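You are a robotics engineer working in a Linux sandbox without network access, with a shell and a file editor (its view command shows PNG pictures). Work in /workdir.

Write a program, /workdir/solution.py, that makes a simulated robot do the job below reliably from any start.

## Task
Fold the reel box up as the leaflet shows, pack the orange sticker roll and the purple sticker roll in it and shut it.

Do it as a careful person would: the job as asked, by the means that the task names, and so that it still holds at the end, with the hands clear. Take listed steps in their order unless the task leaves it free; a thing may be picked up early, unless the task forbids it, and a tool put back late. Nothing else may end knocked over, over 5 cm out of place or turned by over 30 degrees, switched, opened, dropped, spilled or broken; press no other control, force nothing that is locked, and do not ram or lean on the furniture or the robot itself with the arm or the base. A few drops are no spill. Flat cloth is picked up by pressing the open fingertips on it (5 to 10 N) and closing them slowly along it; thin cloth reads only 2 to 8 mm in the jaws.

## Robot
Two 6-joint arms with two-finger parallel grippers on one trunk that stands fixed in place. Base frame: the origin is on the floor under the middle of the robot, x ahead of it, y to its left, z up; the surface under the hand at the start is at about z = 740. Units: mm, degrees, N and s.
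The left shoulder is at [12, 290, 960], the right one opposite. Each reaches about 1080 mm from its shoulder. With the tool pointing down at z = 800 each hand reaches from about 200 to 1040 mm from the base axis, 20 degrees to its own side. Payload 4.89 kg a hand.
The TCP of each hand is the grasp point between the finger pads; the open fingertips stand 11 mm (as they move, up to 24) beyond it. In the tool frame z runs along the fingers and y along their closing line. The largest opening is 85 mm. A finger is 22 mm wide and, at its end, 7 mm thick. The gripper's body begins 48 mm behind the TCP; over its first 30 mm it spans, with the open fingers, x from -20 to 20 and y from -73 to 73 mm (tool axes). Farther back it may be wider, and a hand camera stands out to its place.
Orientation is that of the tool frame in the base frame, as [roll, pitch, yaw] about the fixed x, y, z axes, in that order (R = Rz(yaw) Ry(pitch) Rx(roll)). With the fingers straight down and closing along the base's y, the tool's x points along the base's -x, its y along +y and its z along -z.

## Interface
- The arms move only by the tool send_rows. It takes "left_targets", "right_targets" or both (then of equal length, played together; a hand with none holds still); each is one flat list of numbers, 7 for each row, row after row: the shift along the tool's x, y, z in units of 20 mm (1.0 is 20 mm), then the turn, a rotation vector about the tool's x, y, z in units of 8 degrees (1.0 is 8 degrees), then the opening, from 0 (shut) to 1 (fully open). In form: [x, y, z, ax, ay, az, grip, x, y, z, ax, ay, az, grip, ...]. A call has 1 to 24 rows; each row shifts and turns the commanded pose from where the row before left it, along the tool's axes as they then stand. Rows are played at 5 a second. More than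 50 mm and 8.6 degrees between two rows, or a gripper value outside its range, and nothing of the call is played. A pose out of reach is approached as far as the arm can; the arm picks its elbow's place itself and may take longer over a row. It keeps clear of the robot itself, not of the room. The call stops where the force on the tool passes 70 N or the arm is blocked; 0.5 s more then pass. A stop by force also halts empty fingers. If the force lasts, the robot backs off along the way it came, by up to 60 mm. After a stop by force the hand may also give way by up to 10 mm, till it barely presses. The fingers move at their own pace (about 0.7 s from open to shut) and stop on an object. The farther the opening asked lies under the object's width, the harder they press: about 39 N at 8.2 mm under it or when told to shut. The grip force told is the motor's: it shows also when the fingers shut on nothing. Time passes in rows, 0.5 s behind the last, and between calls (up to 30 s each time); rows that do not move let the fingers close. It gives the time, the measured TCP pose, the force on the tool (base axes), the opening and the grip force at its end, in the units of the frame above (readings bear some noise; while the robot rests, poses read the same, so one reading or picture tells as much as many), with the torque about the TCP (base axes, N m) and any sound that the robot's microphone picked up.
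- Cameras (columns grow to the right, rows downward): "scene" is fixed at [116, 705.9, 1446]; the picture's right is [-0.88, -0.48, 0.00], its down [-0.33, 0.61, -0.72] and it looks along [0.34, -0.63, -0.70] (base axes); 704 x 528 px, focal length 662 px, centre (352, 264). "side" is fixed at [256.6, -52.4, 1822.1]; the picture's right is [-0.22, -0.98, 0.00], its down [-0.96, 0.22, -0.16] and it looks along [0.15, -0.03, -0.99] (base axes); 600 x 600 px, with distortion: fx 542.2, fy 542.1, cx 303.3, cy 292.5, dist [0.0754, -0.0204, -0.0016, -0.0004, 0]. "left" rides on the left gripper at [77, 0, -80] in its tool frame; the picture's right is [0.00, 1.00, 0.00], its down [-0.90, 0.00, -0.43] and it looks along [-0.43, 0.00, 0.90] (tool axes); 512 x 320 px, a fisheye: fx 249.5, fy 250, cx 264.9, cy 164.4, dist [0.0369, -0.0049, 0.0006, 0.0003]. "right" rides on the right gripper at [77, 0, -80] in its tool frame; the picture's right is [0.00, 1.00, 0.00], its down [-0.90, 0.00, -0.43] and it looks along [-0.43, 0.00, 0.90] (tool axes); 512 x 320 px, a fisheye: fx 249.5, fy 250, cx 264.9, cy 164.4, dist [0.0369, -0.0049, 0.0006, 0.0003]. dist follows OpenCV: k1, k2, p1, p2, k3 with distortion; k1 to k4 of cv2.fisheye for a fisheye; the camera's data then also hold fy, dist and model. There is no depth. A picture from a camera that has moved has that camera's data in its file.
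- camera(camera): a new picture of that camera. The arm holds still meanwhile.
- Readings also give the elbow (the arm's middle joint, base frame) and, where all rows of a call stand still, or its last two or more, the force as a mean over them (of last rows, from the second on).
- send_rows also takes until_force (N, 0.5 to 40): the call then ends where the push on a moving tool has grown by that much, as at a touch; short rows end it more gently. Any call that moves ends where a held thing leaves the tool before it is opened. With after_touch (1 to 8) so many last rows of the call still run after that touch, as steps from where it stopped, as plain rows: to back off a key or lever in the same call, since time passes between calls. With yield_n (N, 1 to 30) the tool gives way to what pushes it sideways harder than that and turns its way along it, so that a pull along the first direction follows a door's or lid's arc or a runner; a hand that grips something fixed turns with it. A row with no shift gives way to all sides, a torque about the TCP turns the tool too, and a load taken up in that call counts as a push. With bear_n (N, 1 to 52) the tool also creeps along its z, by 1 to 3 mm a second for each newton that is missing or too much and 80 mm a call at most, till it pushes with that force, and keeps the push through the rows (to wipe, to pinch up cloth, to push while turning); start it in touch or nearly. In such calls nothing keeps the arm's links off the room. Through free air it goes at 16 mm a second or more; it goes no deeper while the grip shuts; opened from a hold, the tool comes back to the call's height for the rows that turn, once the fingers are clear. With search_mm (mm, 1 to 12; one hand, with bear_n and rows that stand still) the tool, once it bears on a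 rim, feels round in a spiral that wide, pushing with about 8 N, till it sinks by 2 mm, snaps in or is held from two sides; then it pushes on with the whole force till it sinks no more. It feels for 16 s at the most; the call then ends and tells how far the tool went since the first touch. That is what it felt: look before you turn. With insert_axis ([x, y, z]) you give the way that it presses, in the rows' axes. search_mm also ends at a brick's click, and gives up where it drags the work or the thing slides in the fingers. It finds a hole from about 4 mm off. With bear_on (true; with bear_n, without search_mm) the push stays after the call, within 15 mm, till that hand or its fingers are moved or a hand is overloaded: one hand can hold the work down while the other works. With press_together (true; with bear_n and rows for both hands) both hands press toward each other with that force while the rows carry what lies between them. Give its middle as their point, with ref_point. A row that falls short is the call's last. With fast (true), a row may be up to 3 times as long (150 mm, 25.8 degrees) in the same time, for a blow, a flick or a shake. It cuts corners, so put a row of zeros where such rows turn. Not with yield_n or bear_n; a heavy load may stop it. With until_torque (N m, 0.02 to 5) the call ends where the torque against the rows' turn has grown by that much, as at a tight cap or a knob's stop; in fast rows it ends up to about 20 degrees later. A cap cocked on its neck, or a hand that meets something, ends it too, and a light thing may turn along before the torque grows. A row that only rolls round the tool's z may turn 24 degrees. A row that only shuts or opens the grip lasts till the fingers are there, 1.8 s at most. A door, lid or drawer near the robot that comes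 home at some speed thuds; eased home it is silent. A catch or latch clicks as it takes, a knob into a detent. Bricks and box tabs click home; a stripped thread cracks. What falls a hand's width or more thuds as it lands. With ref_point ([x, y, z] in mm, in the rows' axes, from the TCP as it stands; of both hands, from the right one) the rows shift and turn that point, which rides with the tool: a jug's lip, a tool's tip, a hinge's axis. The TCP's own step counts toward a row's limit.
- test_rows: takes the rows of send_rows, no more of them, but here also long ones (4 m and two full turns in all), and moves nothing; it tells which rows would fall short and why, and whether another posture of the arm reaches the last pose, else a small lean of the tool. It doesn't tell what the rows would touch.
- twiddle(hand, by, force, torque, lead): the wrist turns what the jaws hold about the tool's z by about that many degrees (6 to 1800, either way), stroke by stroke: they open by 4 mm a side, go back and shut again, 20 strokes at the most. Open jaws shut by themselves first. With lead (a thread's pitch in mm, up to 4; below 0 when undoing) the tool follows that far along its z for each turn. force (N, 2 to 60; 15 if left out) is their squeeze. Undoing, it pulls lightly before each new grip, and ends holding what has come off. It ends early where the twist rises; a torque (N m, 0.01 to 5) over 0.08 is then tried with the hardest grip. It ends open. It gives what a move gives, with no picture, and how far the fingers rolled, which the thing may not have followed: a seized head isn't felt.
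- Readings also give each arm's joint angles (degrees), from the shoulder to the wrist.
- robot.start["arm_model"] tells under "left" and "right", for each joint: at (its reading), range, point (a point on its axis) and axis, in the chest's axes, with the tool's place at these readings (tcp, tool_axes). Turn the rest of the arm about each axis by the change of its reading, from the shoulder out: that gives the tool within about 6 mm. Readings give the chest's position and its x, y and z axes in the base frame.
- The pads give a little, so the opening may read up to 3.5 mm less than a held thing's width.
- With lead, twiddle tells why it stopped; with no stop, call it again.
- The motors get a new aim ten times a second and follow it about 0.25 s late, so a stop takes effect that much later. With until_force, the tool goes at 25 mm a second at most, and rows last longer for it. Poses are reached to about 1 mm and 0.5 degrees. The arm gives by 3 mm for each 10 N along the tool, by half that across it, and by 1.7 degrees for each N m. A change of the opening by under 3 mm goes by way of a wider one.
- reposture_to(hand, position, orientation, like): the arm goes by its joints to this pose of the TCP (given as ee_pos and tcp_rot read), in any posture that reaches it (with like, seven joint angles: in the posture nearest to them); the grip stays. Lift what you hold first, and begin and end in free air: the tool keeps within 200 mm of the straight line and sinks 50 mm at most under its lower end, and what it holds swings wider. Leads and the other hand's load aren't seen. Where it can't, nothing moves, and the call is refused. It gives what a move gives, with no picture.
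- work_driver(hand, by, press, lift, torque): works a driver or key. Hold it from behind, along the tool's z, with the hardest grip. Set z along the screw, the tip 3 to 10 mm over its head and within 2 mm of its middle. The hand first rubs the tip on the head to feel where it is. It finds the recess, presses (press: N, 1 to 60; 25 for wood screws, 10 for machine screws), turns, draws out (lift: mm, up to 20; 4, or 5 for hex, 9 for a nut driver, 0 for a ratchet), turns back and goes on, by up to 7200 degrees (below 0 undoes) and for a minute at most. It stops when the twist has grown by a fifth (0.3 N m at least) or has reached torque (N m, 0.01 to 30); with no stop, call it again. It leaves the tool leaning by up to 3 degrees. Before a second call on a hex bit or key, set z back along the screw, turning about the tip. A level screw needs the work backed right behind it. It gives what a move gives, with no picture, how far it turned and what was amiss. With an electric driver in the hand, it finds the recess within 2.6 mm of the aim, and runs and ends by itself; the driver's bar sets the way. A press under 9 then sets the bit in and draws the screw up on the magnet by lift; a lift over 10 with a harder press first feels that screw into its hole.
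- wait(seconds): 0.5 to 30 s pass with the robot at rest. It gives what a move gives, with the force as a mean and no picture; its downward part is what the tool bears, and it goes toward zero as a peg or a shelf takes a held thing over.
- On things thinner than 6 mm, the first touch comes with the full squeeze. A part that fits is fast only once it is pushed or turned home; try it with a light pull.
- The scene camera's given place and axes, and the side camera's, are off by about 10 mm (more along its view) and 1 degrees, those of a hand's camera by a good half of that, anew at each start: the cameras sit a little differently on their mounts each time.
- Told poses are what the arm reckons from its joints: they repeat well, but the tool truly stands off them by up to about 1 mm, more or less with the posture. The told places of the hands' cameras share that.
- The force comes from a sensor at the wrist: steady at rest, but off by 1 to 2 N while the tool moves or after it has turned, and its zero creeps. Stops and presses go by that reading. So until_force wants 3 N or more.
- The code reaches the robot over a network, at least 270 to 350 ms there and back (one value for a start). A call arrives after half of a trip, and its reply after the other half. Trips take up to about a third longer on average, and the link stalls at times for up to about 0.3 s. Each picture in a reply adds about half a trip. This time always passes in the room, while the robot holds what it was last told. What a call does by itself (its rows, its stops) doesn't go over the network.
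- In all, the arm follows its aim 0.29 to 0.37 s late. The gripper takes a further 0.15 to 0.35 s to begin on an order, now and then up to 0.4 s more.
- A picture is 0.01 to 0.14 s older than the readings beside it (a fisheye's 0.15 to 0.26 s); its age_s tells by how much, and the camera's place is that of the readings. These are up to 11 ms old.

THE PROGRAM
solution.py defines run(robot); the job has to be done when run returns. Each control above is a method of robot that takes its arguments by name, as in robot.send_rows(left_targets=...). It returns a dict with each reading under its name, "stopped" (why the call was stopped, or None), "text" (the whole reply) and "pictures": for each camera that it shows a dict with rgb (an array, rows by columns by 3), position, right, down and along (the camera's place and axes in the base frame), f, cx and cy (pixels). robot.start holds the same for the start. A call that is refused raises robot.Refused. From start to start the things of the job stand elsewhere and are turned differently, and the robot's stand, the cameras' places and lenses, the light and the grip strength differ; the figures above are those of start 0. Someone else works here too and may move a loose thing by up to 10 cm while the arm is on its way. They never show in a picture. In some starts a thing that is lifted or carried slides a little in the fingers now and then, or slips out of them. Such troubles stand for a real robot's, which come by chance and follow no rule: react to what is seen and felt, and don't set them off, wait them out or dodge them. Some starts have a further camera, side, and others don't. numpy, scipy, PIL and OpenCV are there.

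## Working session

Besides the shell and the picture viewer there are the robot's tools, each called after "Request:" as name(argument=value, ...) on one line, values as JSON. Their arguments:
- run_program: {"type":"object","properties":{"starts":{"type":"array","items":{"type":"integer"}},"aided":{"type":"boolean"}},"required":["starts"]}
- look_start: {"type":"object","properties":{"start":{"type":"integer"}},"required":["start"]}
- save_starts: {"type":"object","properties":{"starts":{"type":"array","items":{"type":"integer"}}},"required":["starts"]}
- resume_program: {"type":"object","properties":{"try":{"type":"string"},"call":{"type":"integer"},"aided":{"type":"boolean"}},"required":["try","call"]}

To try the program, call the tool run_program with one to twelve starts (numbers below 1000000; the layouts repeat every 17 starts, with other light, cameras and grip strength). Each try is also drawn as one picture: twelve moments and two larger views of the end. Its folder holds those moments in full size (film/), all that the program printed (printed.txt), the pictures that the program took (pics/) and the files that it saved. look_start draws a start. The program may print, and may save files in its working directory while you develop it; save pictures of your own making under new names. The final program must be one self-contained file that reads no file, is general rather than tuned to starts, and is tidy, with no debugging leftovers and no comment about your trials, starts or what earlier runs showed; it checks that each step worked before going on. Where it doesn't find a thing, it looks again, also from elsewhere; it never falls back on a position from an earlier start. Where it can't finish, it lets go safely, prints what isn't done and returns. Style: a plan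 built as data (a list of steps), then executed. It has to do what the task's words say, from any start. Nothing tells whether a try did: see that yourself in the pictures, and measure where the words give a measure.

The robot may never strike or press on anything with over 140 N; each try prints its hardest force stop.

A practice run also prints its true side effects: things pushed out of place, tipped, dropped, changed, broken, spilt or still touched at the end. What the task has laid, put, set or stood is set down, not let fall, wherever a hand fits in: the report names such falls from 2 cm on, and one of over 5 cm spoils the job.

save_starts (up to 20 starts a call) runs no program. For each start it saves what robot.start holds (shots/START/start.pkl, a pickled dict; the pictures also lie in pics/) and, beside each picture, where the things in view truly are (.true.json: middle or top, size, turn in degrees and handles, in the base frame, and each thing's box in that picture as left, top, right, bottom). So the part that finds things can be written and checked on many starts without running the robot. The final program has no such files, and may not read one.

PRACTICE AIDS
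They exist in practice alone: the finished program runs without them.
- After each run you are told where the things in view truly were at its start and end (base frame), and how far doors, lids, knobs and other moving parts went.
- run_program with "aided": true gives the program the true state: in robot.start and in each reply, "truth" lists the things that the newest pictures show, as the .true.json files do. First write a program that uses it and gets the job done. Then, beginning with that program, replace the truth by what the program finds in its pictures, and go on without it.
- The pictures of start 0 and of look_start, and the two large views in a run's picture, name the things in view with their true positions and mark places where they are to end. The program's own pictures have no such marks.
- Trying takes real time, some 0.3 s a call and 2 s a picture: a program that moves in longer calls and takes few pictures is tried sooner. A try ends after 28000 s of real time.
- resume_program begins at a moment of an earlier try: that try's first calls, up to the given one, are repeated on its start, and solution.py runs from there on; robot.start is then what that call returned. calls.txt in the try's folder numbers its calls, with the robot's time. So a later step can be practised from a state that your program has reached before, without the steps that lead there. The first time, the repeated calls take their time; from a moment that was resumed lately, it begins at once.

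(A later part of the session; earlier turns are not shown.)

```bash
cd /workdir && cat src/h_plan.py && cat dev/off.py && cat dev/show.py
```

```text
# -------------------------------------------------------------------------- plan

TOUCH = 3.0


def holding(role, x, y, z=-10, lean=(0, 0.45), camera_side=None):
    """Shut fingers that press the box down, the hand leaning to its own side."""
    return Stance(role, (x, y, z), (lean[0], -lean[1] * OWN_SIDE[role][1], -1), camera_side or OWN_SIDE[role])


def steadying(role):
    """Open fingers that press down the flat end of the blank on the hand's own side."""
    way = OWN_SIDE[role][1]
    return Stance(role, (0, 220 if role == "lid" else -155, -7), (0, -0.3 * way, -1), OWN_SIDE[role], FULL)


def side_step(side):
    sign = SIGN[side]
    ways = [(Stance(role, (137 * sign, 0, TOUCH)),
             holding(OTHER[role], -40 * sign, 0, -10, (0.2 * sign, 0.45), TO_ROBOT),
             Stance(role, (45 * sign, 0, 36))) for role in ("front", "lid")]
    ears = {f"{side} {end} ear": (-80, -35, 30) for end in ("front", "back")}
    return Step("sides", f"fold up the {side} side", fold_side, (side,), ways,
                {f"{side} side": (80, 91, 110), **ears})


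def ear_step(side, end):
    way = 1 if end == "back" else -1
    ways = [(Stance(role, (126 * SIGN[side], 116 * way, 25)), steadying(OTHER[role]),
             Stance(role, ear_spot(side, way, 20))) for role in (("lid", "front") if way > 0 else ("front",))]
    return Step("ears", f"fold in the {side} {end} ear", fold_ear, (side, way), ways,
                {f"{side} {end} ear": (70, 90, 140), f"{side} side": (60, 86, 110)})


def square_step(side):
    ways = [(Stance(role, (112 * SIGN[side], 0, 35)), steadying(OTHER[role])) for role in ("front", "lid")]
    return Step("squaring", f"set the {side} side upright", square_side, (side,), ways, {f"{side} side": (84, 91, 105)})


def lift_step(wall, role, top, folds):
    end = OWN_SIDE[role][1]
    ways = [(Stance(role, *at_wall_edge(sign, end, 0, -4, TOUCH)),
             holding(OTHER[role], -20 * sign, 45 * end, -10, (0.2 * sign, 0.3)),
             Stance(role, *at_wall_edge(sign, end, top))) for sign in (1, -1)]
    return Step(f"{wall} edge", f"lift the {wall} off the table", lift_wall, (top,), ways, folds)


def wing_step(side):
    way = (Stance("lid", *at_flap(38, 4, 40, 90)), Stance("front", *by_wing(side, WING + 15, 10)),
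           Stance("lid", *at_flap(38, 4, 0, -20)))
    return Step("wings", f"fold in the {side} wing", fold_wing, (side,), [way],
                {f"{side} wing": (85, 93, 115), "back wall": (20, 38, 70), "lid": (-15, 0, 35)})


PLAN = [
    Step("survey", "find the blank and the rolls", find_things),
    side_step("far"),
    side_step("near"),
    ear_step("far", "front"),
    ear_step("near", "front"),
    ear_step("far", "back"),
    ear_step("near", "back"),
    square_step("far"),
    square_step("near"),
    lift_step("front wall", "front", 54, {"front wall": (14, 22, 95)}),
    Step("front wall", "fold up the front wall", raise_front, (),
         [(Stance("front", (0, -198, 5), DOWN, TO_FRONT), holding("lid", 0, 30))],
         {"front wall": (35, 52, 95), "wall top": (10, 40, 100), "inner wall": (-25, 5, 60)}),
    Step("inner wall", "roll the inner wall over and click its tabs in", roll_over, (),
         [(Stance("front", *astride(-210, 65, 20)), holding("lid", 0, 30))],
         {"front wall": (82, 90, 100), "wall top": (60, 90, 130), "inner wall": (60, 90, 130)}),
    lift_step("back wall", "lid", 66, {"back wall": (11, 18, 70), "lid": (-20, -3, 20)}),
    Step("back wall", "stand the back wall up", raise_back, (),
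         [(Stance("lid", *at_flap(18, 24, 40, 90)), holding("front", 0, 10, -7), Stance("lid", *at_flap(88, 15, 0)))],
         {"back wall": (26, 38, 70), "lid": (-15, 0, 35), "flap": (-20, 0, 30)}),
    wing_step("far"),
    wing_step("near"),
    Step("flap", "fold in the flap", fold_flap, (),
         [(Stance("lid", *at_flap(38, 4, 40, 90)), holding("front", 0, 0, -7), Stance("lid", *at_flap(38, 95, 0)))],
         {"flap": (35, 50, 80), "back wall": (20, 38, 70), "lid": (-15, 0, 35)}),
    Step("orange", "pack the orange roll", pack, ("orange",)),
    Step("purple", "pack the purple roll", pack, ("purple",)),
    Step("contents", "see that both rolls lie well in the box", pack, ("orange", "purple")),
    Step("lid", "shut the lid", shut, (),
         [(Stance("lid", (0, 330, 200), (0, -0.5, -0.87), TO_LID),
           Stance("front", (0, -76.5, 40), (0, 0.35, -1), TO_FRONT),
           Stance("lid", *behind_lid(50, 130, 45, 47, 40)), Stance("lid", *over_hinge(174)))],
         {"back wall": (80, 89, 100), "lid": (82, 93, 105), "flap": (0, 87, 180)}),
]
ATTEMPTS = 5


def run(robot):
    """Work through the plan; of the steps of one stage, those that have room go first."""
    job, steps = Job(robot), list(PLAN)
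    while steps:
        peers = [step for step in steps if step.stage == steps[0].stage]
        if len(peers) > 1:
            steps[:len(peers)] = sorted(peers, key=lambda step: -min(job.margin(step)[0], 0))
        for attempt in range(ATTEMPTS):
            try:
                if attempt and job.room and job.room.clear is not None:
                    job.look({name: job.box.folds[name] for name in steps[0].folds})
                job.perform(steps, 12 * attempt)
                print("Done:", steps.pop(0).name)
                break
            except (Trouble, robot.Refused) as trouble:
                print(f"Trouble with '{steps[0].name}': {trouble}")
                job.let_go()
        else:
            print("Not done:", "; ".join(step.name for step in steps))
            return
    print("The box is folded, packed and shut.")
import sys,glob,json,os,types
import numpy as np
from PIL import Image
def load_src(d='src'):
    m=types.ModuleType('S'); exec(compile(''.join(open(f).read() for f in sorted(glob.glob(f'/workdir/{d}/*.py'))),'S','exec'),m.__dict__); return m
def pic(f):
    p=json.load(open(f[:-4]+'.json')); p['rgb']=np.array(Image.open(f).convert('RGB')); return p
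def pics(run):
    return [f for f in sorted(glob.glob(f'/workdir/runs/{run}/pics/*.png')) if not os.path.basename(f).startswith('000') and '.true' not in f]
def hand(f): return 'left' if 'left' in os.path.basename(f) else 'right'
def calibrate(S,run):
    fs=pics(run); cams={h:S.Camera() for h in S.HANDS}
    V=lambda f:S.View(pic(f),cams[hand(f)])
    views=[V(f) for f in fs[:4]]
    room=S.Room(views); box,_=S.fit_edges(views,S.find_box(views,S.Box((0,0,0)),room),reaches=(14,10))
    views+=[V(f) for f in fs[4:10]]
    box,q=S.fit_edges(views,box,(),list(cams.values()),(14,10,6,3,3))
    room=S.Room(views); room.mark_obstacles(box)
    return cams,box,room,q,V
import sys,pickle,cv2; sys.path.insert(0,'/workdir/dev')
from off import *
np.set_printoptions(precision=1,suppress=True)
S=load_src(); d=pickle.load(open(f'/tmp/rec_{sys.argv[1]}.pkl','rb')); cams={h:S.Camera() for h in S.HANDS}
for h in cams: vars(cams[h]).update(d['cams'][h])
out=[]
for n in sys.argv[2:]:
    r=[r for r in d['rec'] if os.path.basename(r['files'][0]).startswith(n)][0]
    v=[S.View(pic(x),cams[hand(x)]) for x in r['files']]; b=S.Box(*r['out'][:2]); print(n,b.place,r['creases'],{k:round(a) for k,a in b.folds.items()},r['out'][2])
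    row=[]
    for w in v:
        P=w.project(b.rim()[0]); c=np.int32((P.min(0)+P.max(0))/2); x0,y0=np.clip(c-(128,128),0,(256,64))
        im=cv2.resize(w.picture['rgb'][y0:y0+256,x0:x0+256,::-1],None,fx=2.5,fy=2.5)
        for o in np.split(np.int32((P-(x0,y0)+.5)*2.5),S.RIM_ENDS): cv2.polylines(im,[o],True,(255,255,255))
        row.append(im)
    out.append(np.hstack(row))
cv2.imwrite('/tmp/m1.png',np.vstack(out))
```

```bash
cd /workdir && ls runs/092_start615/pics | grep png | tail -24 && cat src/b_box.py src/c_see.py && cat dev/replay.py dev/cmp.py
```

```text
345_left.png
360_left.png
361_right.png
364_left.png
365_right.png
371_left.png
380_left.png
381_right.png
384_left.png
399_left.png
400_right.png
403_left.png
404_right.png
407_left.png
422_left.png
423_right.png
426_left.png
427_right.png
433_left.png
442_left.png
443_right.png
446_left.png
461_left.png
462_right.png


# -------------------------------------------------------------------------- box

Panel = namedtuple("Panel", "parent crease out outline")
HALF_CARD = 1.5
SIDE_X, EAR_Y, WING_X = 74.1, 75.7, 69.5
FRONT_Y, BACK_Y, LID_Y, FLAP_Y = -79.2, 79.0, 127.0, 275.0
WALL, LID, WING, FLAP = 48.0, FLAP_Y - LID_Y, 39.9, 39.7
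WALL_TOP_Y = -75.7


def blank_panels():
    """The flat blank: each panel's parent, a point of its crease, its way out and its outline."""
    def whole(*half):
        return [*half, *((-x, y) for x, y in reversed(half))]

    panels = {
        "base": Panel(None, (0, 0), (0, 1), whole((SIDE_X, FRONT_Y), (SIDE_X, BACK_Y))),
        "front wall": Panel("base", (0, FRONT_Y), (0, -1), whole((74, FRONT_Y), (74, -127.2))),
        "wall top": Panel("front wall", (0, -127.2), (0, -1), whole((71, -127.2), (71, -134.1))),
        "inner wall": Panel("wall top", (0, -134.1), (0, -1), whole(
            (71, -134.1), (68.5, -180), (56, -180), (55, -182.9), (25, -182.9), (24, -180))),
        "back wall": Panel("base", (0, BACK_Y), (0, 1), whole((74, BACK_Y), (74, LID_Y))),
        "lid": Panel("back wall", (0, LID_Y), (0, 1), whole((70.9, LID_Y), (70.9, FLAP_Y))),
        "flap": Panel("lid", (0, FLAP_Y), (0, 1), whole((65, FLAP_Y), (53, FLAP_Y + FLAP))),
    }
    halves = {
        "side": ("base", (SIDE_X, 0), (1, 0),
                 [(SIDE_X, -EAR_Y), (122, -EAR_Y), (122, EAR_Y), (SIDE_X, EAR_Y)]),
        "front ear": ("{} side", (98, -EAR_Y), (0, -1),
                      [(75.7, -EAR_Y), (120.1, -EAR_Y), (120.1, -118), (109.2, -135.7), (75.7, -135.7)]),
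        "back ear": ("{} side", (98, EAR_Y), (0, 1),
                     [(75.7, EAR_Y), (120.1, EAR_Y), (120.1, 113), (109.2, 130.9), (75.7, 130.9)]),
        "wing": ("lid", (WING_X, 210), (1, 0),
                 [(WING_X, 132), (92, 144.5), (109.4, 177), (109.4, 253.5), (WING_X, 268)]),
    }
    for side, sign in (("far", 1), ("near", -1)):
        for name, (parent, *points, outline) in halves.items():
            crease, out, *outline = [(sign * x, y) for x, y in points + outline]
            panels[f"{side} {name}"] = Panel(parent.format(side), crease, out, outline)
    return panels


def rim_samples(outline, spacing=6):
    """Points along an outline in the card's middle plane, and the way it runs at each."""
    corners = np.column_stack([outline, np.full(len(outline), HALF_CARD)])
    points, ways = [], []
    for start, end in zip(corners, np.roll(corners, -1, axis=0)):
        count = int(np.ceil(np.linalg.norm(end - start) / spacing))
        points += [start + (end - start) * k / count for k in range(count)]
        ways += [np.zeros(3)] + [unit(end - start)] * (count - 1)
    return np.array(points), np.array(ways)


PANELS = blank_panels()
RIMS = {name: rim_samples(panel.outline) for name, panel in PANELS.items()}
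RIM_ENDS = np.cumsum([len(points) for points, _ in RIMS.values()])[:-1]


class Box:
    """Where the box lies (x, y, yaw) and how far each of its creases is folded."""

    def __init__(self, place, folds=None):
        self.place = np.array(place, float)
        self.folds = {**dict.fromkeys(PANELS, 0.0), **(folds or {})}
        self.mirror = 1 if cs(self.place[2])[0] >= 0 else -1
        self.origin = np.array([*self.place[:2], TABLE])
        self.axes = turn((0, 0, 1), self.place[2]) * (self.mirror, 1, 1)
        self.hands = dict(zip(("lid", "front"), HANDS[::self.mirror]))

    def at(self, place):
        return Box(place, self.folds)

    def folded(self, folds):
        return Box(self.place, {**self.folds, **folds})

    def point(self, local):
        return self.origin + np.asarray(local, float) @ self.axes.T

    def local(self, point):
        return (point - self.origin) @ self.axes

    def tool(self, tip, along=DOWN, camera_side=TO_ROBOT, opening=0.0):
        return tool_pose(self.point(tip), self.axes @ along, self.axes @ camera_side, opening)

    def rim(self):
        """The edge samples of all panels, their directions and their panels' normals."""
        frames, points, ways, normals = {None: (self.axes, self.origin)}, [], [], []
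        for name, panel in PANELS.items():
            axes, origin = frames[panel.parent]
            if self.folds[name]:
                fold = turn((panel.out[1], -panel.out[0], 0), self.folds[name])
                crease = np.array([*panel.crease, HALF_CARD])
                axes, origin = axes @ fold, origin + axes @ (crease - fold @ crease)
            frames[name] = axes, origin
            points.append(origin + RIMS[name][0] @ axes.T)
            ways.append(RIMS[name][1] @ axes.T)
            normals.append(np.broadcast_to(axes[:, 2], ways[-1].shape))
        return np.vstack(points), np.vstack(ways), np.vstack(normals)


# ----------------------------------------------------------------------- seeing

class Camera:
    """What is learnt about a hand's camera: its colour cast and how it sits on its mount."""

    def __init__(self):
        self.table_tint = None
        self.mount = np.zeros(6)


def greenest_tint(tints):
    """The tint round which the greenest pixels cluster."""
    pale = tints.sum(axis=1)
    tint = np.median(tints[pale <= np.percentile(pale, 8)], axis=0)
    for _ in range(3):
        tint = np.median(tints[np.linalg.norm(tints - tint, axis=1) < 0.08], axis=0)
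    return tint


class View:
    """A picture of a hand's camera, with its pixels sorted by colour."""

    def __init__(self, picture, camera):
        self.camera, self.picture = camera, picture
        rgb = cv2.GaussianBlur(picture["rgb"].astype(np.float32), (0, 0), 0.8) + 4
        tint = np.log(rgb[..., ::2] / rgb[..., 1:2])
        lit = rgb.max(axis=2) > 38
        if camera.table_tint is None:
            camera.table_tint = greenest_tint(tint[lit])
        red, blue = np.moveaxis(tint - camera.table_tint, 2, 0)
        red = np.where(rgb[..., 0] > 253, np.maximum(red, 0.6), red)
        self.table = lit & (red < 0.12) & (blue < 0.15) & (red + blue < 0.2)
        warmest_card = np.interp(rgb[..., 0], (60, 100, 160), (1.7, 0.95, 0.76))
        self.rolls = {"orange": lit & (red - blue > warmest_card) & (blue < -0.27),
                      "purple": lit & (red > 0.35) & (blue > 0.4)}
        self.card = lit & (red > 0.26) & (blue < -0.02) & ~self.rolls["orange"]
        self.evidence = self.card.astype(np.float32) - self.table
        self.warmth = rgb[..., 0] - rgb[..., 1] * np.float32(np.exp(camera.table_tint[0] + 0.19))
        self.contrast = np.hypot(*np.gradient(np.log(rgb.mean(axis=2) + 4)))

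    def project(self, points):
        shot, mount = self.picture, self.camera.mount
        axes = np.column_stack([shot["right"], shot["down"], shot["along"]])
        seen = ((points - np.asarray(shot["position"])) @ axes - mount[:3]) \
            @ Rotation.from_rotvec(mount[3:], degrees=True).as_matrix()
        radius = np.hypot(seen[..., 0], seen[..., 1]) + 1e-9
        angle = np.minimum(np.arctan2(radius, seen[..., 2]), 1.6)
        scale = angle * np.polyval([*shot["dist"][::-1], 1], angle ** 2) / radius
        return seen[..., :2] * scale[..., None] * (shot["f"], shot["fy"]) + (shot["cx"], shot["cy"])

    def silhouette(self, rim_points):
        mask = np.zeros(self.card.shape, np.uint8)
        for outline in np.split(np.int32(self.project(rim_points) * 8), RIM_ENDS):
            cv2.fillPoly(mask, [outline], 1, shift=3)
        return mask

    def edges(self, box, reach):
        """Pair the box's outline against the table with edges seen within reach pixels.

        Gives the samples' indices, the card faces they lie on, the outward directions,
        the pixels seen, and how many samples the picture speaks against.
        """
        points, ways, normals = box.rim()
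        mask, centre = self.silhouette(points), self.project(points)
        across = (self.project(points + ways) - centre)[:, ::-1] * (1, -1)
        index = np.tile(np.flatnonzero(np.linalg.norm(across, axis=1) > 0.2), 2)
        out = across[index] / np.linalg.norm(across[index], axis=1)[:, None]
        out[len(index) // 2:] *= -1
        thickness = self.project(points + normals * HALF_CARD)[index] - centre[index]
        face = np.sign(np.sum(thickness * out, axis=1))[:, None]
        start = centre[index] + face * thickness

        def profile(image, steps):
            return sample(image, start[:, None] + out[:, None] * np.reshape(steps, (1, -1, 1)))

        outline = profile(mask.astype(np.float32), [1.8, 3, 5]).max(axis=1) < 0.3
        index, face, out, start = index[outline], face[outline], out[outline], start[outline]
        steps = np.arange(-reach - 4, reach + 5)
        kind, warmth = profile(self.evidence, steps), profile(self.warmth, steps)
        slope = warmth[:, 2:-4] - warmth[:, 4:-2]
        valid = (kind[:, 1:-7] + kind[:, :-8] > 1) & (kind[:, 7:-1] + kind[:, 8:] < -1)
        best = np.argmax(valid * slope[:, 1:-1] / (1 + (steps[4:-4] / reach) ** 2), axis=1)
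        before, peak, after = (slope[np.arange(len(best)), best + k] for k in range(3))
        found = valid[np.arange(len(best)), best] & (2 * peak > before + after)
        offset = best - reach + np.clip(
            (after - before) / np.maximum(4 * peak - 2 * before - 2 * after, 1e-3), -1, 1)
        against = (kind[:, reach] < -0.5) | (kind[:, -reach - 1] > 0.5)
        seen = start + out * offset[:, None]
        return index[found], face[found], out[found], seen[found], int(against.sum())


def sample(image, pixels):
    if not pixels.size:
        return np.zeros(pixels.shape[:-1])
    return cv2.remap(image, pixels.astype(np.float32), None, cv2.INTER_LINEAR)


def overlap(views, box):
    """Card pixels less table pixels within the box's silhouette."""
    points = box.rim()[0]
    return sum(np.vdot(view.silhouette(points), view.evidence) for view in views)


def climb(score, start, steps, rounds=4):
    """Pattern search for the highest score, with steps that halve."""
    best, top = np.array(start, float), score(start)
    for step in np.outer(0.5 ** np.arange(rounds), steps):
        for _ in range(12):
            tries = best + np.vstack([np.diag(step), -np.diag(step)])
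            scores = [score(values) for values in tries]
            if max(scores) <= top:
                break
            best, top = tries[np.argmax(scores)], max(scores)
    return best, top


def fit_edges(views, box, creases=(), cameras=(), reaches=(10, 5, 3), trust=20.0):
    """Fit the box's place, the given creases and the given cameras' mounts to the edges seen.

    Gives the box and the share of its outline that agrees with the pictures.
    """
    prior = np.concatenate([box.place, [box.folds[name] for name in creases],
                            np.zeros(6 * len(cameras))])
    spread = np.concatenate([[trust, trust, trust / 2], np.full(len(creases), 15),
                             np.tile([5, 5, 5, 0.6, 0.6, 0.6], len(cameras))])
    values = np.concatenate([prior[:3 + len(creases)], *(camera.mount for camera in cameras)])

    def apply(guess):
        for camera, mount in zip(cameras, guess[3 + len(creases):].reshape(-1, 6)):
            camera.mount = mount
        return box.at(guess[:3]).folded(dict(zip(creases, guess[3:])))

    def misses(guess):
        points, _, normals = apply(guess).rim()
        return np.concatenate([
            np.sum((view.project(points[index] + face * normals[index] * HALF_CARD) - seen) * out, axis=1)
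            for view, (index, face, out, seen, _) in zip(views, pairs)])

    def cost(guess):
        miss = misses(guess) / (reach / 4)
        return np.concatenate([np.sign(miss) * np.sqrt(np.log1p(miss ** 2)) / 2, (guess - prior) / spread])

    for reach in reaches:
        pairs = [view.edges(apply(values), reach) for view in views]
        values = least_squares(cost, values, x_scale=spread, max_nfev=25).x
    agreeing = np.sum(np.abs(misses(values)) < 1.6)
    return apply(values), agreeing / (agreeing + sum(pair[-1] for pair in pairs) + 5)


def angle_by_contrast(views, box, name):
    """How far an ear or a wing, which need not show against the table, is folded: by the contrast along its rim."""
    def contrast(angle):
        points = np.split(box.folded({name: angle}).rim()[0], RIM_ENDS)[list(PANELS).index(name)]
        return sum(sample(view.contrast, view.project(points[None, points[:, 2] > TABLE + 12])).sum()
                   for view in views)

    angles = np.arange(10, 141, 2)
    contrasts = np.array([contrast(angle) for angle in angles])
    return angles[np.argmax((contrasts - np.median(contrasts)) * np.where(abs(angles - 94) < 12, 2, 1))]


def measure(views, box, creases):
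    """Find how far the given creases are folded, keeping to what the box expects unless the pictures say otherwise."""
    box, _ = fit_edges(views, box)
    expected = box.folds
    for name in [*creases, *creases[:-1]]:
        doubt = {box.folded({name: expected[name] + angle}): 0.6 * abs(angle) + 25 * bool(angle)
                 for angle in range(-120, 61, 6)}
        box = max(doubt, key=lambda trial: overlap(views, trial) - doubt[trial]
                  - 300 * max(TABLE - trial.rim()[0][:, 2].min(), 0))
    box, agreement = fit_edges(views, box, creases, reaches=(7, 4, 3))
    raised = [name for name in creases if name.endswith((" ear", " wing")) and box.folds[name] > 10]
    return box.folded({name: angle_by_contrast(views, box, name) for name in raised}), agreement
# record the inputs of every measure() call of a run, by replaying its pictures
import sys,pickle; sys.path.insert(0,'/workdir/dev')
from off import *
def record(run,src=os.environ.get('SRC','src')):
    S=load_src(src); fs=pics(run); rec=[]; st={'i':0}
    class A:
        aim={h:S.tool_pose((500,0,1200)) for h in S.HANDS}; clicked=True
        def __init__(s,r): pass
        def picture(s,c):
            f=fs[st['i']]; st['i']+=1
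            if hand(f)!=c: raise RuntimeError('out of step at '+f)
            p=pic(f); p['file']=f; return p
        def move(s,*a,**k): return False
        def travel(s,*a): return True
        def holds(s,h): return False
    S.Arms=A; m=S.measure; job=S.Job(None)
    def m2(v,b,c):
        r=m(v,b,c); rec.append(dict(files=[x.picture['file'] for x in v],place=b.place,folds=b.folds,creases=c,out=(r[0].place,r[0].folds,r[1]))); return r
    S.measure=m2; S.Job=lambda r:job
    def pack(j,*c): st['i']=len(fs)-3
    S.PLAN[:]=[s if s.stage=='survey' else s._replace(act=pack) if s.act is S.pack else s._replace(act=lambda *a:None) for s in S.PLAN]
    class R: Refused=KeyError
    S.print=lambda *a: print(run,*a) if not a[0].startswith('Done') else None
    try: S.run(R)
    except Exception as e: print(run,'stopped',repr(e))
    pickle.dump(dict(rec=rec,cams={h:vars(c) for h,c in job.cameras.items()}),open(f'/tmp/rec_{run}.pkl','wb'))
if __name__=='__main__':
    from multiprocessing import Pool
    with Pool(2) as p: p.map(record,[os.path.basename(d) for d in sorted(glob.glob(f'/workdir/runs/{sys.argv[1]}*'))],1)
import sys,pickle; sys.path.insert(0,'/workdir/dev')
from off import *
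np.set_printoptions(precision=1,suppress=True)
def one(f):
    S=load_src(); d=pickle.load(open(f,'rb')); cams={h:S.Camera() for h in S.HANDS}; out=[]; n=0
    for h in cams: vars(cams[h]).update(d['cams'][h])
    for r in d['rec']:
        v=[S.View(pic(x),cams[hand(x)]) for x in r['files']]
        b,q=S.measure(v,S.Box(r['place'],r['folds']),r['creases']); p0,f0,q0=r['out']; n+=1
        dif={k:(round(f0[k]),round(b.folds[k])) for k in r['creases'] if abs(f0[k]-b.folds[k])>(4 if not k.endswith(' ear') else 10)}
        if dif or np.abs(b.place-p0).max()>.5 or abs(q-q0)>.02 or q<.9: out.append(f"  {os.path.basename(r['files'][0])} {b.place-p0} q {q0:.2f}->{q:.2f} {dif}")
    return f'{f} {n}\n'+'\n'.join(out)
if __name__=='__main__':
    from multiprocessing import Pool
    with Pool(2) as p: print('\n'.join(p.map(one,sorted(glob.glob(f'/tmp/rec_{sys.argv[1]}*.pkl')),1)))
```

```bash
cd /workdir && cat src/e_job.py
```

```text
# --------------------------------------------------------------------------- job

Stance = namedtuple("Stance", "role tip along camera_side opening", defaults=(DOWN, TO_ROBOT, 0.0))
Step = namedtuple("Step", "stage name act details ways folds", defaults=((), (), {}))
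SIGN = {"far": 1, "near": -1}
OTHER = {"lid": "front", "front": "lid"}
OWN_SIDE = {"lid": TO_LID, "front": TO_FRONT}
OVERVIEW = {"lid": (0, 200, 280), "front": (0, -100, 280)}
SURVEYS = [[(650, 260, -160), (360, 260, -160)], [(560, 450, 0), (450, 50, -330)]]
SURVEY_HEIGHT, HOVER, DRIFT = 380, 90, 22


def hover_over(height):
    return max(height + 20, HOVER)


def spread_over(places, mirror, local):
    """Where a direction of the box frame points for each of many places of the box."""
    cos, sin = cs(places[:, 2])
    x, y, z = mirror * local[0], local[1], local[2]
    return np.column_stack([cos * x - sin * y, sin * x + cos * y, np.full(len(places), z)])


def points_over(places, mirror, local):
    return spread_over(places, mirror, local) + places * (1, 1, 0) + (0, 0, TABLE)


class Job:
    """What is known of the table, the box and the rolls, and the moves that all steps share."""

    def __init__(self, robot):
        self.arms = Arms(robot)
        self.cameras = {hand: Camera() for hand in HANDS}
        self.box, self.room = Box((0, 0, 0)), None
        self.rolls, self.packed, self.tried = {}, set(), Counter()

    def views(self, hands=HANDS):
        return [View(self.arms.picture(hand), self.cameras[hand]) for hand in hands]

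    def move(self, step=40, swing=8, **paths):
        """Play paths that are given by the hands' roles."""
        self.arms.move({self.box.hands[role]: path for role, path in paths.items()}, step, swing)

    def force(self, role):
        return self.arms.force(self.box.hands[role]) @ self.box.axes

    def rise(self, height, hands=HANDS):
        lifts = {hand: TABLE + height - tip_of(self.arms.aim[hand])[2] for hand in hands}
        paths = {hand: [self.arms.shifted(hand, (0, 0, lift))] for hand, lift in lifts.items() if lift > 5}
        if paths:
            self.arms.move(paths)

    # looking

    def survey(self, rows):
        """Pictures of the whole table from high above."""
        self.rise(SURVEY_HEIGHT - 80)
        views = []
        for x, *ys in rows:
            self.arms.travel({hand: [tool_pose((x, y, TABLE + SURVEY_HEIGHT), opening=FULL)]
                              for hand, y in zip(HANDS, ys)})
            views += self.views()
        return views

    def overview(self, camera_side=None):
        """Pictures of the box from above its two ends."""
        self.arms.travel({
            hand: [tool_pose(within_reach(hand, self.box.point(OVERVIEW[role])), DOWN,
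                             self.box.axes @ OWN_SIDE[role] if camera_side is None else camera_side, FULL)]
            for role, hand in self.box.hands.items()})
        return self.views()

    def note_rolls(self, views):
        """Take down where the rolls in these pictures lie; tell which they are."""
        found = {colour: find_roll(views, colour, self.room) for colour in views[0].rolls}
        found = {colour: spot for colour, spot in found.items() if spot is not None}
        self.rolls.update(found)
        return found

    def look(self, expected=None):
        """Find the box afresh; measure the creases for which a new angle is expected."""
        expected = expected or {}
        for search in (None, None, *SURVEYS):
            if search:
                views = self.survey(search)
                self.box = find_box(views, self.box, Room(views), 60)
            views = self.overview()
            box, agreement = measure(views, self.box.folded(expected), list(expected))
            if agreement < 0.93 and expected:
                box, agreement = max((box, agreement), measure(views, self.box, list(expected)),
                                     key=lambda fit: fit[1])
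            if agreement > 0.75:
                self.box = box
                self.note_rolls(views)
                return
            self.box = self.box.at(climb(lambda place: overlap(views, box.at(place)),
                                         self.box.place, (32, 32, 8), rounds=5)[0])
        raise Trouble("the box does not look as it should")

    def glance(self, role):
        """Make sure from close by that the box still lies where it was seen."""
        views = self.views([self.box.hands[role]])
        box, agreement = fit_edges(views, self.box, trust=5)
        if agreement < 0.6:
            box = box.at(climb(lambda place: overlap(views, box.at(place)), box.place, (24, 24, 6))[0])
        if np.linalg.norm((box.place - self.box.place) * (1, 1, 2)) > 7:
            raise Trouble("the box has moved")

    # making room

    def roll_gap(self, points):
        gaps = [np.linalg.norm(points[..., :2] - spot, axis=-1) - ROLL_RADIUS
                for colour, spot in self.rolls.items() if colour not in self.packed]
        return np.minimum.reduce([np.full(points.shape[:-1], 999.0), *gaps])

    def placed(self, places, stance):
        """A stance's hand, and its fingertip and directions for each of many places of the box."""
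        side, _, along = tool_pose(*stance[1:]).axes.T
        return (self.box.hands[stance.role], points_over(places, self.box.mirror, stance.tip),
                *(spread_over(places, self.box.mirror, way) for way in (along, side)))

    def stance_margin(self, places, stance):
        """How much room and reach a stance has to spare, for each of many places of the box."""
        (hand, tips, along, side), height = self.placed(places, stance), stance.tip[2]
        margins = [reach_margin(hand, tips, along) - 12,
                   reach_margin(hand, tips + (0, 0, hover_over(height) - height), along) - 12,
                   look_up(self.room.clear, tips) - 50]
        if height < 35:
            margins.append(self.roll_gap(tips) - 16)
        if height < 5:
            margins += [look_up(self.room.inside, tips + np.cross(along, side) * stance.opening * half)
                        for half in (-0.5, 0.5)]
        return np.minimum.reduce(margins)

    def way_margin(self, places, way):
        """The least margin of a way's stances and of the gap between the two arms."""
        holder = arm_line(*self.placed(places, way[1]))
        gaps = [arm_gap(arm_line(*self.placed(places, stance)), holder) for stance in (way[0], *way[2:])]
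        return np.min([self.stance_margin(places, stance) for stance in way] + gaps, axis=0)

    def margin(self, step, places=None):
        places = self.box.place[None] if places is None else places
        return np.maximum.reduce([self.way_margin(places, way) for way in step.ways])

    def leeway(self, step, places):
        """The margin of a step, or that of the box's corners beside obstacles if that is less."""
        points, ways, _ = self.box.rim()
        gaps = [look_up(self.room.clear, points_over(places, self.box.mirror, corner)) - DRIFT
                for corner in self.box.local(points[~ways.any(axis=1)])]
        return np.min([self.margin(step, places), *gaps], axis=0)

    def box_gap(self, places):
        """How far the box keeps from rolls and obstacles over all these places."""
        rim = self.box.local(self.box.rim()[0])[::3]
        points = np.array([self.box.at(place).point(rim) for place in places])
        return np.minimum(self.roll_gap(points), look_up(self.room.clear, points)).min()

    def handles(self):
        """The stances in which a hand can pinch a side that stands up."""
        return [Stance(role, (sign * (SIDE_X + 30 * cos), 0, 30), (-sign * cos, 0, -sin), OWN_SIDE[role], 26)
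                for side, sign in SIGN.items() if self.box.folds[f"{side} side"] > 75
                for cos, sin in [cs(self.box.folds[f"{side} side"])] for role in OTHER]

    def best_move(self, steps, spare):
        """The handle and the place, with a free way to it, at which most steps ahead have room."""
        places = self.box.place + np.mgrid[-240:241:10, -240:241:10, -45:46:5].reshape(3, -1).T
        places = places[(self.box.mirror * cs(places[:, 2])[0] > 0.4) & (look_up(self.room.inside, places) > 90)]
        handles = [handle for handle in self.handles() if self.stance_margin(self.box.place[None], handle) > -8]
        if not handles:
            return None, self.box.place
        grips = np.array([self.stance_margin(places, handle) for handle in handles])
        margins = np.minimum.accumulate([self.leeway(steps[0], places) - spare]
                                        + [self.margin(step, places) for step in steps[1:] if step.ways])
        effort = np.linalg.norm((places - self.box.place) * (1, 1, 3), axis=1)
        merit = (np.clip(margins + 4, 0, 16).sum(axis=0) + 4 * np.minimum(margins[0], 12) - effort / 30
                 + 20 * np.minimum(grips.max(axis=0), 0))
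        least_gap = min(self.box_gap([self.box.place]) - 2, 12)
        for i in np.argsort(-merit)[:4000]:
            if self.box_gap([places[i]]) >= least_gap and \
                    self.box_gap(np.linspace(self.box.place, places[i], 9)) >= least_gap:
                return handles[np.argmax(np.minimum(grips[:, i], 30))], places[i]
        return None, self.box.place

    def make_room(self, steps, spare):
        """Move the box to a better place if the next step has not this much room to spare where it lies."""
        for _ in range(3):
            here = self.leeway(steps[0], self.box.place[None])
            if here >= spare:
                return
            handle, place = self.best_move(steps, spare)
            if handle is None or self.leeway(steps[0], place[None]) < here + 3:
                return
            self.slide(handle, place)

    def slide(self, handle, place):
        """Pinch a side and draw the box along the table."""
        def poses(places, opening):
            return {handle.role: [self.box.at(spot).tool(*handle[1:4], opening) for spot in places]}

        self.stand_aside(OTHER[handle.role], (self.box.place[1], place[1]))
        self.take_stances([handle])
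        self.move(**poses([self.box.place] * 5, 0))
        self.move(12, 3, **poses(np.linspace(self.box.place, place, 5), 0))
        self.box = self.box.at(place)
        self.move(**poses([place] * 5, handle.opening))
        self.rise(HOVER)
        self.look()

    def stand_aside(self, role, busy_ys):
        hand = self.box.hands[role]
        y = max(busy_ys) + 300 if hand == "left" else max(min(busy_ys) - 300, -430)
        self.arms.travel({hand: [tool_pose(within_reach(hand, np.array([480, y, TABLE + 320])), opening=FULL)]})

    # beginning and ending a step

    def take_stances(self, stances):
        """Hover, check on the box, then lower the hands, feeling for anything in their way."""
        def poses(height):
            return {self.box.hands[role]: [self.box.tool((x, y, height(z)), *rest)]
                    for role, (x, y, z), *rest in stances}

        if not self.arms.travel(poses(hover_over)):
            raise Trouble("a hand cannot reach its place")
        self.glance(stances[0].role)
        if self.arms.move(poses(lambda z: z + 20), until_force=8):
            raise Trouble("something lies under a hand")
        self.arms.move(poses(lambda z: z), step=6)

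    def bear_down(self, role, force):
        """Make a hand that presses on the box do so with about this force."""
        hand = self.box.hands[role]
        sunk = self.arms.tip(hand)[2] - tip_of(self.arms.aim[hand])[2]
        lift = np.clip(sunk * (1 - force / max(self.arms.force(hand)[2], 10)), -10, 10)
        self.move(6, **{role: [self.arms.shifted(hand, (0, 0, lift))]})

    def perform(self, steps, spare):
        """Do the first of these steps and check the folds that it is to make."""
        step = steps[0]
        if not step.ways:
            return step.act(self, *step.details)
        self.make_room(steps, spare)
        way = max(step.ways, key=lambda way: min(self.way_margin(self.box.place[None], way)[0], 25)
                  - 10 * self.tried[way])
        self.tried[way] += 1
        self.take_stances(way[:2])
        step.act(self, way[0], *step.details)
        self.rise(HOVER)
        self.look({name: expected for name, (_, expected, _) in step.folds.items()})
        for name, (least, _, most) in step.folds.items():
            if not least <= self.box.folds[name] <= most:
                raise Trouble(f"the {name} stands at {self.box.folds[name]:.0f} degrees")

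    def let_go(self):
        """Set down whatever a hand carries, open the fingers a little and lift the hands clear."""
        arms = self.arms
        for hand in filter(arms.holds, HANDS):
            width, height = arms.width(hand), arms.tip(hand)[2] - TABLE
            with suppress(Trouble):
                if width > ROLL_RADIUS:
                    arms.move({hand: [arms.shifted(hand, (0, 0, -height))]}, step=3, until_force=4)
            with suppress(Trouble):
                arms.release(hand, min(width + 12, FULL), 70)
        for _ in range(3):
            with suppress(Trouble):
                return self.rise(SURVEY_HEIGHT - 120)
```

```bash
cd /workdir && cat src/f_skills.py
```

```text
# ----------------------------------------------------------------------- folding

FINGER, SKIM, EDGE_PRESS, LEAST_SLOPE = 11.0, 0.7, 20.0, 42.0


def find_things(job):
    """Map the table, find the blank and the rolls, and learn how the cameras sit."""
    views = []
    for rows in SURVEYS:
        views += job.survey(rows)
        job.room = Room(views)
        job.box, _ = fit_edges(views, find_box(views, job.box, job.room), reaches=(14, 10))
        if len(job.note_rolls(views)) == 2:
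            break
    for azimuth in (110, 180, 250):
        views += job.overview((*cs(azimuth), 0))
    job.box, agreement = fit_edges(views, job.box, (), list(job.cameras.values()), (14, 10, 6, 3, 3))
    if agreement < 0.8:
        raise Trouble("the blank is not clearly seen")
    job.room = Room(views)
    job.room.mark_obstacles(job.box)
    job.note_rolls(views)


def feel_table(job, worker):
    """Lower the fingertip gently till it touches the table, then lift it just clear; give that height."""
    def lower(height):
        job.move(**{worker.role: [job.box.tool((*worker.tip[:2], height), *worker[2:])]})

    idle = job.force(worker.role)[2]
    for height in np.arange(1, -5, -1.0):
        lower(height)
        if job.force(worker.role)[2] - idle > 1.8:
            break
    level = job.arms.tip(job.box.hands[worker.role])[2] - TABLE
    if level > 2.2:
        raise Trouble("the fingertip has landed on the card")
    lower(level + SKIM)
    return level + SKIM


def lift_edge(job, worker, out, pose, top):
    """Press the fingertip against a flat panel's edge and take the edge up by friction, to the angle top.

    pose gives the tool for an angle of the panel and a depth of the press.  Tells whether
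    the edge has stayed on the finger, and how far the press has pushed the box.
    """
    role, idle, press = worker.role, job.force(worker.role), -1.0

    def load():
        return (job.force(role) - idle) @ out

    job.bear_down(OTHER[role], 45)
    while press < 15 and load() < EDGE_PRESS - 3:
        press += min((EDGE_PRESS - load()) / 2.5, 3.5)
        job.move(2, **{role: [pose(0, press)]})
    pushed = (tip_of(pose(0, 0)) - job.arms.tip(job.box.hands[role])) @ job.box.axes @ out
    job.move(**{role: [pose(angle, press) for angle in (*range(6, top + 1, 6), *[top] * 4)]})
    return load() > 2.5, max(pushed, 0)


def fold_side(job, worker, side):
    """Lift a side by its edge, get under it, fold it well past upright and hold it there."""
    role, crease = worker.role, SIDE_X

    def finger(gap, height):
        return job.box.tool((SIGN[side] * (crease + FINGER + gap), 0, height), DOWN, worker.camera_side)

    def on_edge(angle, press):
        cos, sin = cs(angle)
        return finger((WALL - press) * cos, level + (WALL - 4) * sin)

    def under_edge(angle):
        cos, sin = cs(angle)
        return finger((WALL - 3) * cos + HALF_CARD * sin, max((WALL - 5) * sin - 2, level + 1.5))

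    def on_face(angle):
        cos, sin = cs(angle)
        return finger((WALL if angle < 90 else WALL - 6) * cos + HALF_CARD * sin,
                      (WALL - 6) * sin + HALF_CARD * (1 - cos))

    level = feel_table(job, worker)
    for _ in range(3 if job.box.folds[f"{side} side"] < 14 else 0):
        lifted, pushed = lift_edge(job, worker, (SIGN[side], 0, 0), on_edge, 54)
        crease -= 0.8 * pushed
        job.move(**{role: [finger(WALL / 2, WALL + 4), finger(WALL + 8, WALL), finger(WALL + 8, 12)]})
        job.move(3, **{role: [finger(WALL + 5, level + 1.5)]})
        if lifted:
            break
    job.move(**{role: [under_edge(angle) for angle in range(0, 49, 8)]
                + [on_face(angle) for angle in np.linspace(60, 167, 14)]})
    job.arms.wait(10)
    job.move(**{role: [on_face(angle) for angle in np.linspace(140, 50, 6)] + [finger(40, HOVER)]})


def ear_spot(side, end, angle):
    """Where the fingertip goes to hold an ear at that angle."""
    cos, sin = cs(angle)
    outward = -40 * sin + HALF_CARD * cos + FINGER * np.clip(3 * cos, -1, 1)
    return SIGN[side] * (SIDE_X + 2 + outward), end * (EAR_Y + 40 * cos + HALF_CARD * sin + 12), 25


def fold_ear(job, worker, side, end):
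    """Sweep an ear round, well past square, and hold it there."""
    def sweep(*angles):
        return [job.box.tool(ear_spot(side, end, angle)) for angle in np.linspace(*angles)]

    job.move(**{worker.role: sweep(-30, 160, 16)})
    job.arms.wait(3)
    job.move(**{worker.role: sweep(160, 100, 4) + [job.box.tool((*ear_spot(side, end, 100)[:2], HOVER))]})


def square_side(job, worker, side):
    """Push a side upright, which folding its ears has leant outward."""
    def finger(gap):
        return job.box.tool((SIGN[side] * (SIDE_X + HALF_CARD + FINGER + gap), 0, worker.tip[2]))

    job.move(8, **{worker.role: [finger(-2)] * 6 + [finger(15)]})


def at_wall_edge(side, end, angle, press=0.0, level=0.0):
    """A fingertip at a side edge of the front or the back wall, leaning out of the wall's way as that rises."""
    cos, sin = cs(angle)
    return (side * (SIDE_X + FINGER - press), end * (BACK_Y + 41 * cos), level + 41 * sin), (0, end * angle / 300, -1)


def lift_wall(job, worker, top):
    """Lift the front or the back wall by a side edge, where it cannot buckle, pressing on as the box gives way."""
    side, end = np.sign(worker.tip[:2])

    def on_edge(angle, press):
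        return job.box.tool(*at_wall_edge(side, end, angle, press + np.sqrt(angle), level))

    level = feel_table(job, worker)
    lift_edge(job, worker, (side, 0, 0), on_edge, top)
    job.move(10, **{worker.role: [on_edge(top, -40)]})


def raise_front(job, worker):
    """Get the finger under the front strip's end, fold the wall up and the strip in over it."""
    def finger(gap, height):
        return job.box.tool((0, FRONT_Y - FINGER - gap, height), DOWN, TO_FRONT)

    def under_end(angle):
        cos, sin = cs(angle)
        return finger(93 * cos + HALF_CARD * sin, 93 * sin - np.interp(angle, [50, 90], [15, 24]))

    job.move(12, front=[finger(96, worker.tip[2])] + [under_end(angle) for angle in range(20, 101, 10)]
             + [finger(-25, 60), finger(-25, 52)])
    job.arms.wait(5)
    job.move(front=[finger(0, 70), finger(30, 70), finger(70, 70), finger(80, 120)])


def astride(outer_y, inner_z, lean, opening=33):
    """Open fingers astride the front wall, by the outer tip's y and the inner tip's height."""
    cos, sin = cs(lean)
    return (0, outer_y + opening * cos / 2, inner_z - opening * sin / 2), (0, sin, -cos), TO_ROBOT, opening


def roll_over(job, worker):
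    """Turn the inner wall down over the ears, pinch it to the wall and press its tabs home."""
    def poses(*rows):
        return [job.box.tool(*astride(*row)) for row in rows]

    def on_top(height, opening=0):
        return job.box.tool((0, WALL_TOP_Y, height), opening=opening)

    if job.box.folds["inner wall"] < 40:
        job.move(10, front=poses((-170, 68, 20), (-130, 78, 20), (-105, 72, 20), (-90, 62, 20), (-82, 54, 20)))
    else:
        job.move(10, front=poses((-180, 68, 30, 70), (-84, 68, 30, 70), *[(-82, 54, 20)] * 3))
    job.move(4, 4, front=poses((-81, 45, 15), (-81, 38, 8), (-81, 30, 0), (-81, 8, 0)))
    job.move(front=[pose for opening in (26, 20, 14) for pose in poses((-81, 8, 0, opening)) * 4]
             + [on_top(8, 4)] * 5)
    job.move(front=[on_top(8)] * 12)
    job.move(front=[on_top(8, 30)] * 5)
    job.move(20, front=[on_top(70, 30)] + [on_top(70)] * 5 + [on_top(55)])
    job.move(2, front=[on_top(41)])
    job.arms.wait(3)
    if not job.arms.clicked:
        raise Trouble("the tabs have not clicked home")


def on_lid(tip, along, wall=38, lid=0):
    """A place and a direction in the lid's frame (x, from its hinge outward, off its inner face), in the box's."""
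    axes = turn((1, 0, 0), wall + lid)
    return tuple((0, BACK_Y + WALL * cs(wall)[0], HALF_CARD + WALL * cs(wall)[1]) + axes @ tip), tuple(axes @ along)


def at_flap(wall, bend, opening, depth=12, lid=0):
    """Fingers over the flap, bent by that much, their tips at that depth from its crease."""
    cos, sin = cs(bend)
    return *on_lid((0, LID + depth * cos, depth * sin), (0, -cos, -sin), wall, lid), TO_ROBOT, opening


def pinch_flap(job, depth):
    """Slip the lid hand's fingers over the flap from its end and shut them, that far from its crease."""
    wall, lid, flap = (job.box.folds[name] for name in ("back wall", "lid", "flap"))
    bend = max(flap, LEAST_SLOPE - wall - lid) if depth > 0 else 0
    end, _ = on_lid((0, LID + FLAP * cs(flap)[0], FLAP * cs(flap)[1]), DOWN, wall, lid)
    along = np.array(at_flap(wall, bend, 0, depth, lid)[1])
    job.move(lid=[job.box.tool(end - along * gap, along, opening=40) for gap in (40, 10)])
    job.move(8, lid=[job.box.tool(*at_flap(wall, bend, opening, depth, lid)) for opening in [40] + [0] * 7])
    if job.arms.width(job.box.hands["lid"]) < 1:
        raise Trouble("the fingers have missed the flap")
    return wall + lid * LID / (WALL + LID)


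def release_flap(job):
    job.arms.release(job.box.hands["lid"], 40, 85)


def raise_back(job, worker):
    """Pinch the flap and draw the lid up, taut, so that the back wall's crease takes the fold."""
    def poses(walls, depth):
        return [job.box.tool(*at_flap(wall, max(LEAST_SLOPE - wall, 15), 0, depth)) for wall in walls]

    start = pinch_flap(job, 12)
    job.move(15, lid=poses(np.linspace(start + 10, 92, 9), 14))
    job.arms.wait(5)
    job.move(15, lid=poses((80, 70, 60, 50), 12))
    release_flap(job)


def by_wing(side, gap, height, *folds):
    """Shut fingers beside a wing, their inner edge that far out from its crease and that high over the lid."""
    return *on_lid((SIGN[side] * (WING_X + 7 + gap), 78, height), (-0.17 * SIGN[side], 0, -1), *folds), TO_FRONT


def fold_wing(job, worker, side):
    """Hold the lid by its end; sweep a wing round, well past square, and hold it there."""
    def finger(gap, height):
        return job.box.tool(*by_wing(side, gap, height, job.box.folds["back wall"], job.box.folds["lid"]))

    def on_wing(angle):
        cos, sin = cs(angle)
        gap, height = np.interp(angle, [0, 90], [-5, 0]), np.interp(angle, [0, 60, 100, 150], [-22, -7, -6, -2])
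        return finger((WING if angle < 90 else WING - 8) * cos + HALF_CARD * sin + gap,
                      (WING - 8) * sin - HALF_CARD * cos + height)

    pinch_flap(job, -20)
    job.move(front=[finger(WING + 15, -24)])
    job.move(6, front=[on_wing(angle) for angle in np.linspace(0, 168, 22)])
    job.arms.wait(8)
    job.move(front=[on_wing(angle) for angle in np.linspace(140, 50, 6)] + [finger(WING, 90)])
    release_flap(job)


def fold_flap(job, worker):
    """Pinch the flap and turn it about its crease, the lid held taut."""
    def poses(*bends):
        return [job.box.tool(*at_flap(wall, bend, 0, 13)) for bend in np.linspace(*bends)]

    wall = pinch_flap(job, 13)
    job.move(lid=poses(15, 95, 11))
    job.arms.wait(4)
    job.move(lid=poses(85, 55, 4))
    release_flap(job)


def behind_lid(slope, radius=78, lean=38, wall=90, gap=0):
    """Shut fingers on the lid's outer face, the lid at that slope and the back wall at that angle."""
    (cos, sin), (tilt_cos, tilt_sin) = cs(slope), cs(slope + lean)
    off, up = HALF_CARD + FINGER * abs(tilt_sin) + gap, radius + FINGER * tilt_cos
    tip = (0, BACK_Y + WALL * cs(wall)[0] + up * cos + off * sin,
           HALF_CARD + WALL * cs(wall)[1] + up * sin - off * cos)
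    return tip, (0, -cs(lean)[1], -cs(lean)[0]), TO_LID


def over_hinge(slope, gap=0, tilt=9, opening=FULL):
    """Open fingers, one on the lid at that slope and one that far behind the back wall.

    With another tilt or opening the finger on the lid stays where it is.
    """
    (cos, sin), (lean_cos, lean_sin) = cs(slope), cs(180 - slope + tilt)
    radius = (FULL * cs(189 - slope)[0] + HALF_CARD * (sin - 1) - gap) / -cos
    tip = (0, BACK_Y + radius * cos + HALF_CARD * sin + opening / 2 * lean_cos,
           WALL + HALF_CARD * (1 - cos) + radius * sin - opening / 2 * lean_sin)
    return tip, (0, -lean_sin, -lean_cos), TO_ROBOT, opening


def push_lid_over(job):
    """Push the lid over from behind; then spread the fingers, so that one of them backs the box."""
    def poses(stance, *rows):
        return [job.box.tool(*stance(*row)) for row in rows]

    wall = min(job.box.folds["back wall"], 45)
    slope = min(wall + job.box.folds["lid"], 50)
    job.move(lid=poses(behind_lid, (slope, 140, 45, wall, 35), (slope, 80, 45, wall, 15)))
    job.move(10, 5, lid=poses(behind_lid, (55, 80, 45, 50), (75, 80, 40, 68), (100, 76, 38, 88),
                              (115, 70), (130, 66), (142, 66)))
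    job.move(lid=poses(over_hinge, (142, 5, 0, 0), *((142, 5, -6, opening) for opening in range(0, 86, 5))))
    job.move(5, 3, lid=poses(over_hinge, (142, 5), (146, 3)))


def shut(job, worker):
    """Push the lid over, bend the flap in, guide it behind the front wall and press the lid down."""
    def press(*slopes):
        return [job.box.tool(*over_hinge(slope)) for slope in slopes]

    def guide(y, z):
        return job.box.tool((0, y, z), (0, cs(15)[1], -cs(15)[0]), TO_FRONT)

    def on_flap(slope, angle, depth, gap=0):
        (cos, sin), (flap_cos, flap_sin), off = cs(slope), cs(slope + angle), HALF_CARD + gap
        return guide(BACK_Y + LID * cos + depth * flap_cos + off * flap_sin - FINGER * cs(15)[0],
                     WALL + HALF_CARD + LID * sin + depth * flap_sin - off * flap_cos - FINGER * cs(15)[1])

    push_lid_over(job)
    job.move(front=[guide(WALL_TOP_Y, 58), guide(-130, 60), guide(-130, 130)])
    job.move(4, lid=press(152), front=[on_flap(152, 35, 32, 15)])
    job.move(6, front=[on_flap(152, angle, depth) for angle, depth in ((65, 32), (75, 31), (90, 29), (108, 27))])
    job.move(4, front=[on_flap(slope, 108, 26) for slope in (157, 162, 166)] + [guide(y, 56) for y in (-76, -78, -80)],
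             lid=press(157, 162, 166, 169, 172, 174))
    job.move(10, front=[guide(-90, 60), guide(-130, 90)])
    job.move(2, lid=press(178, 181.3))
    job.arms.wait(2)
    job.move(lid=[job.box.tool(*over_hinge(170, 15))])
```

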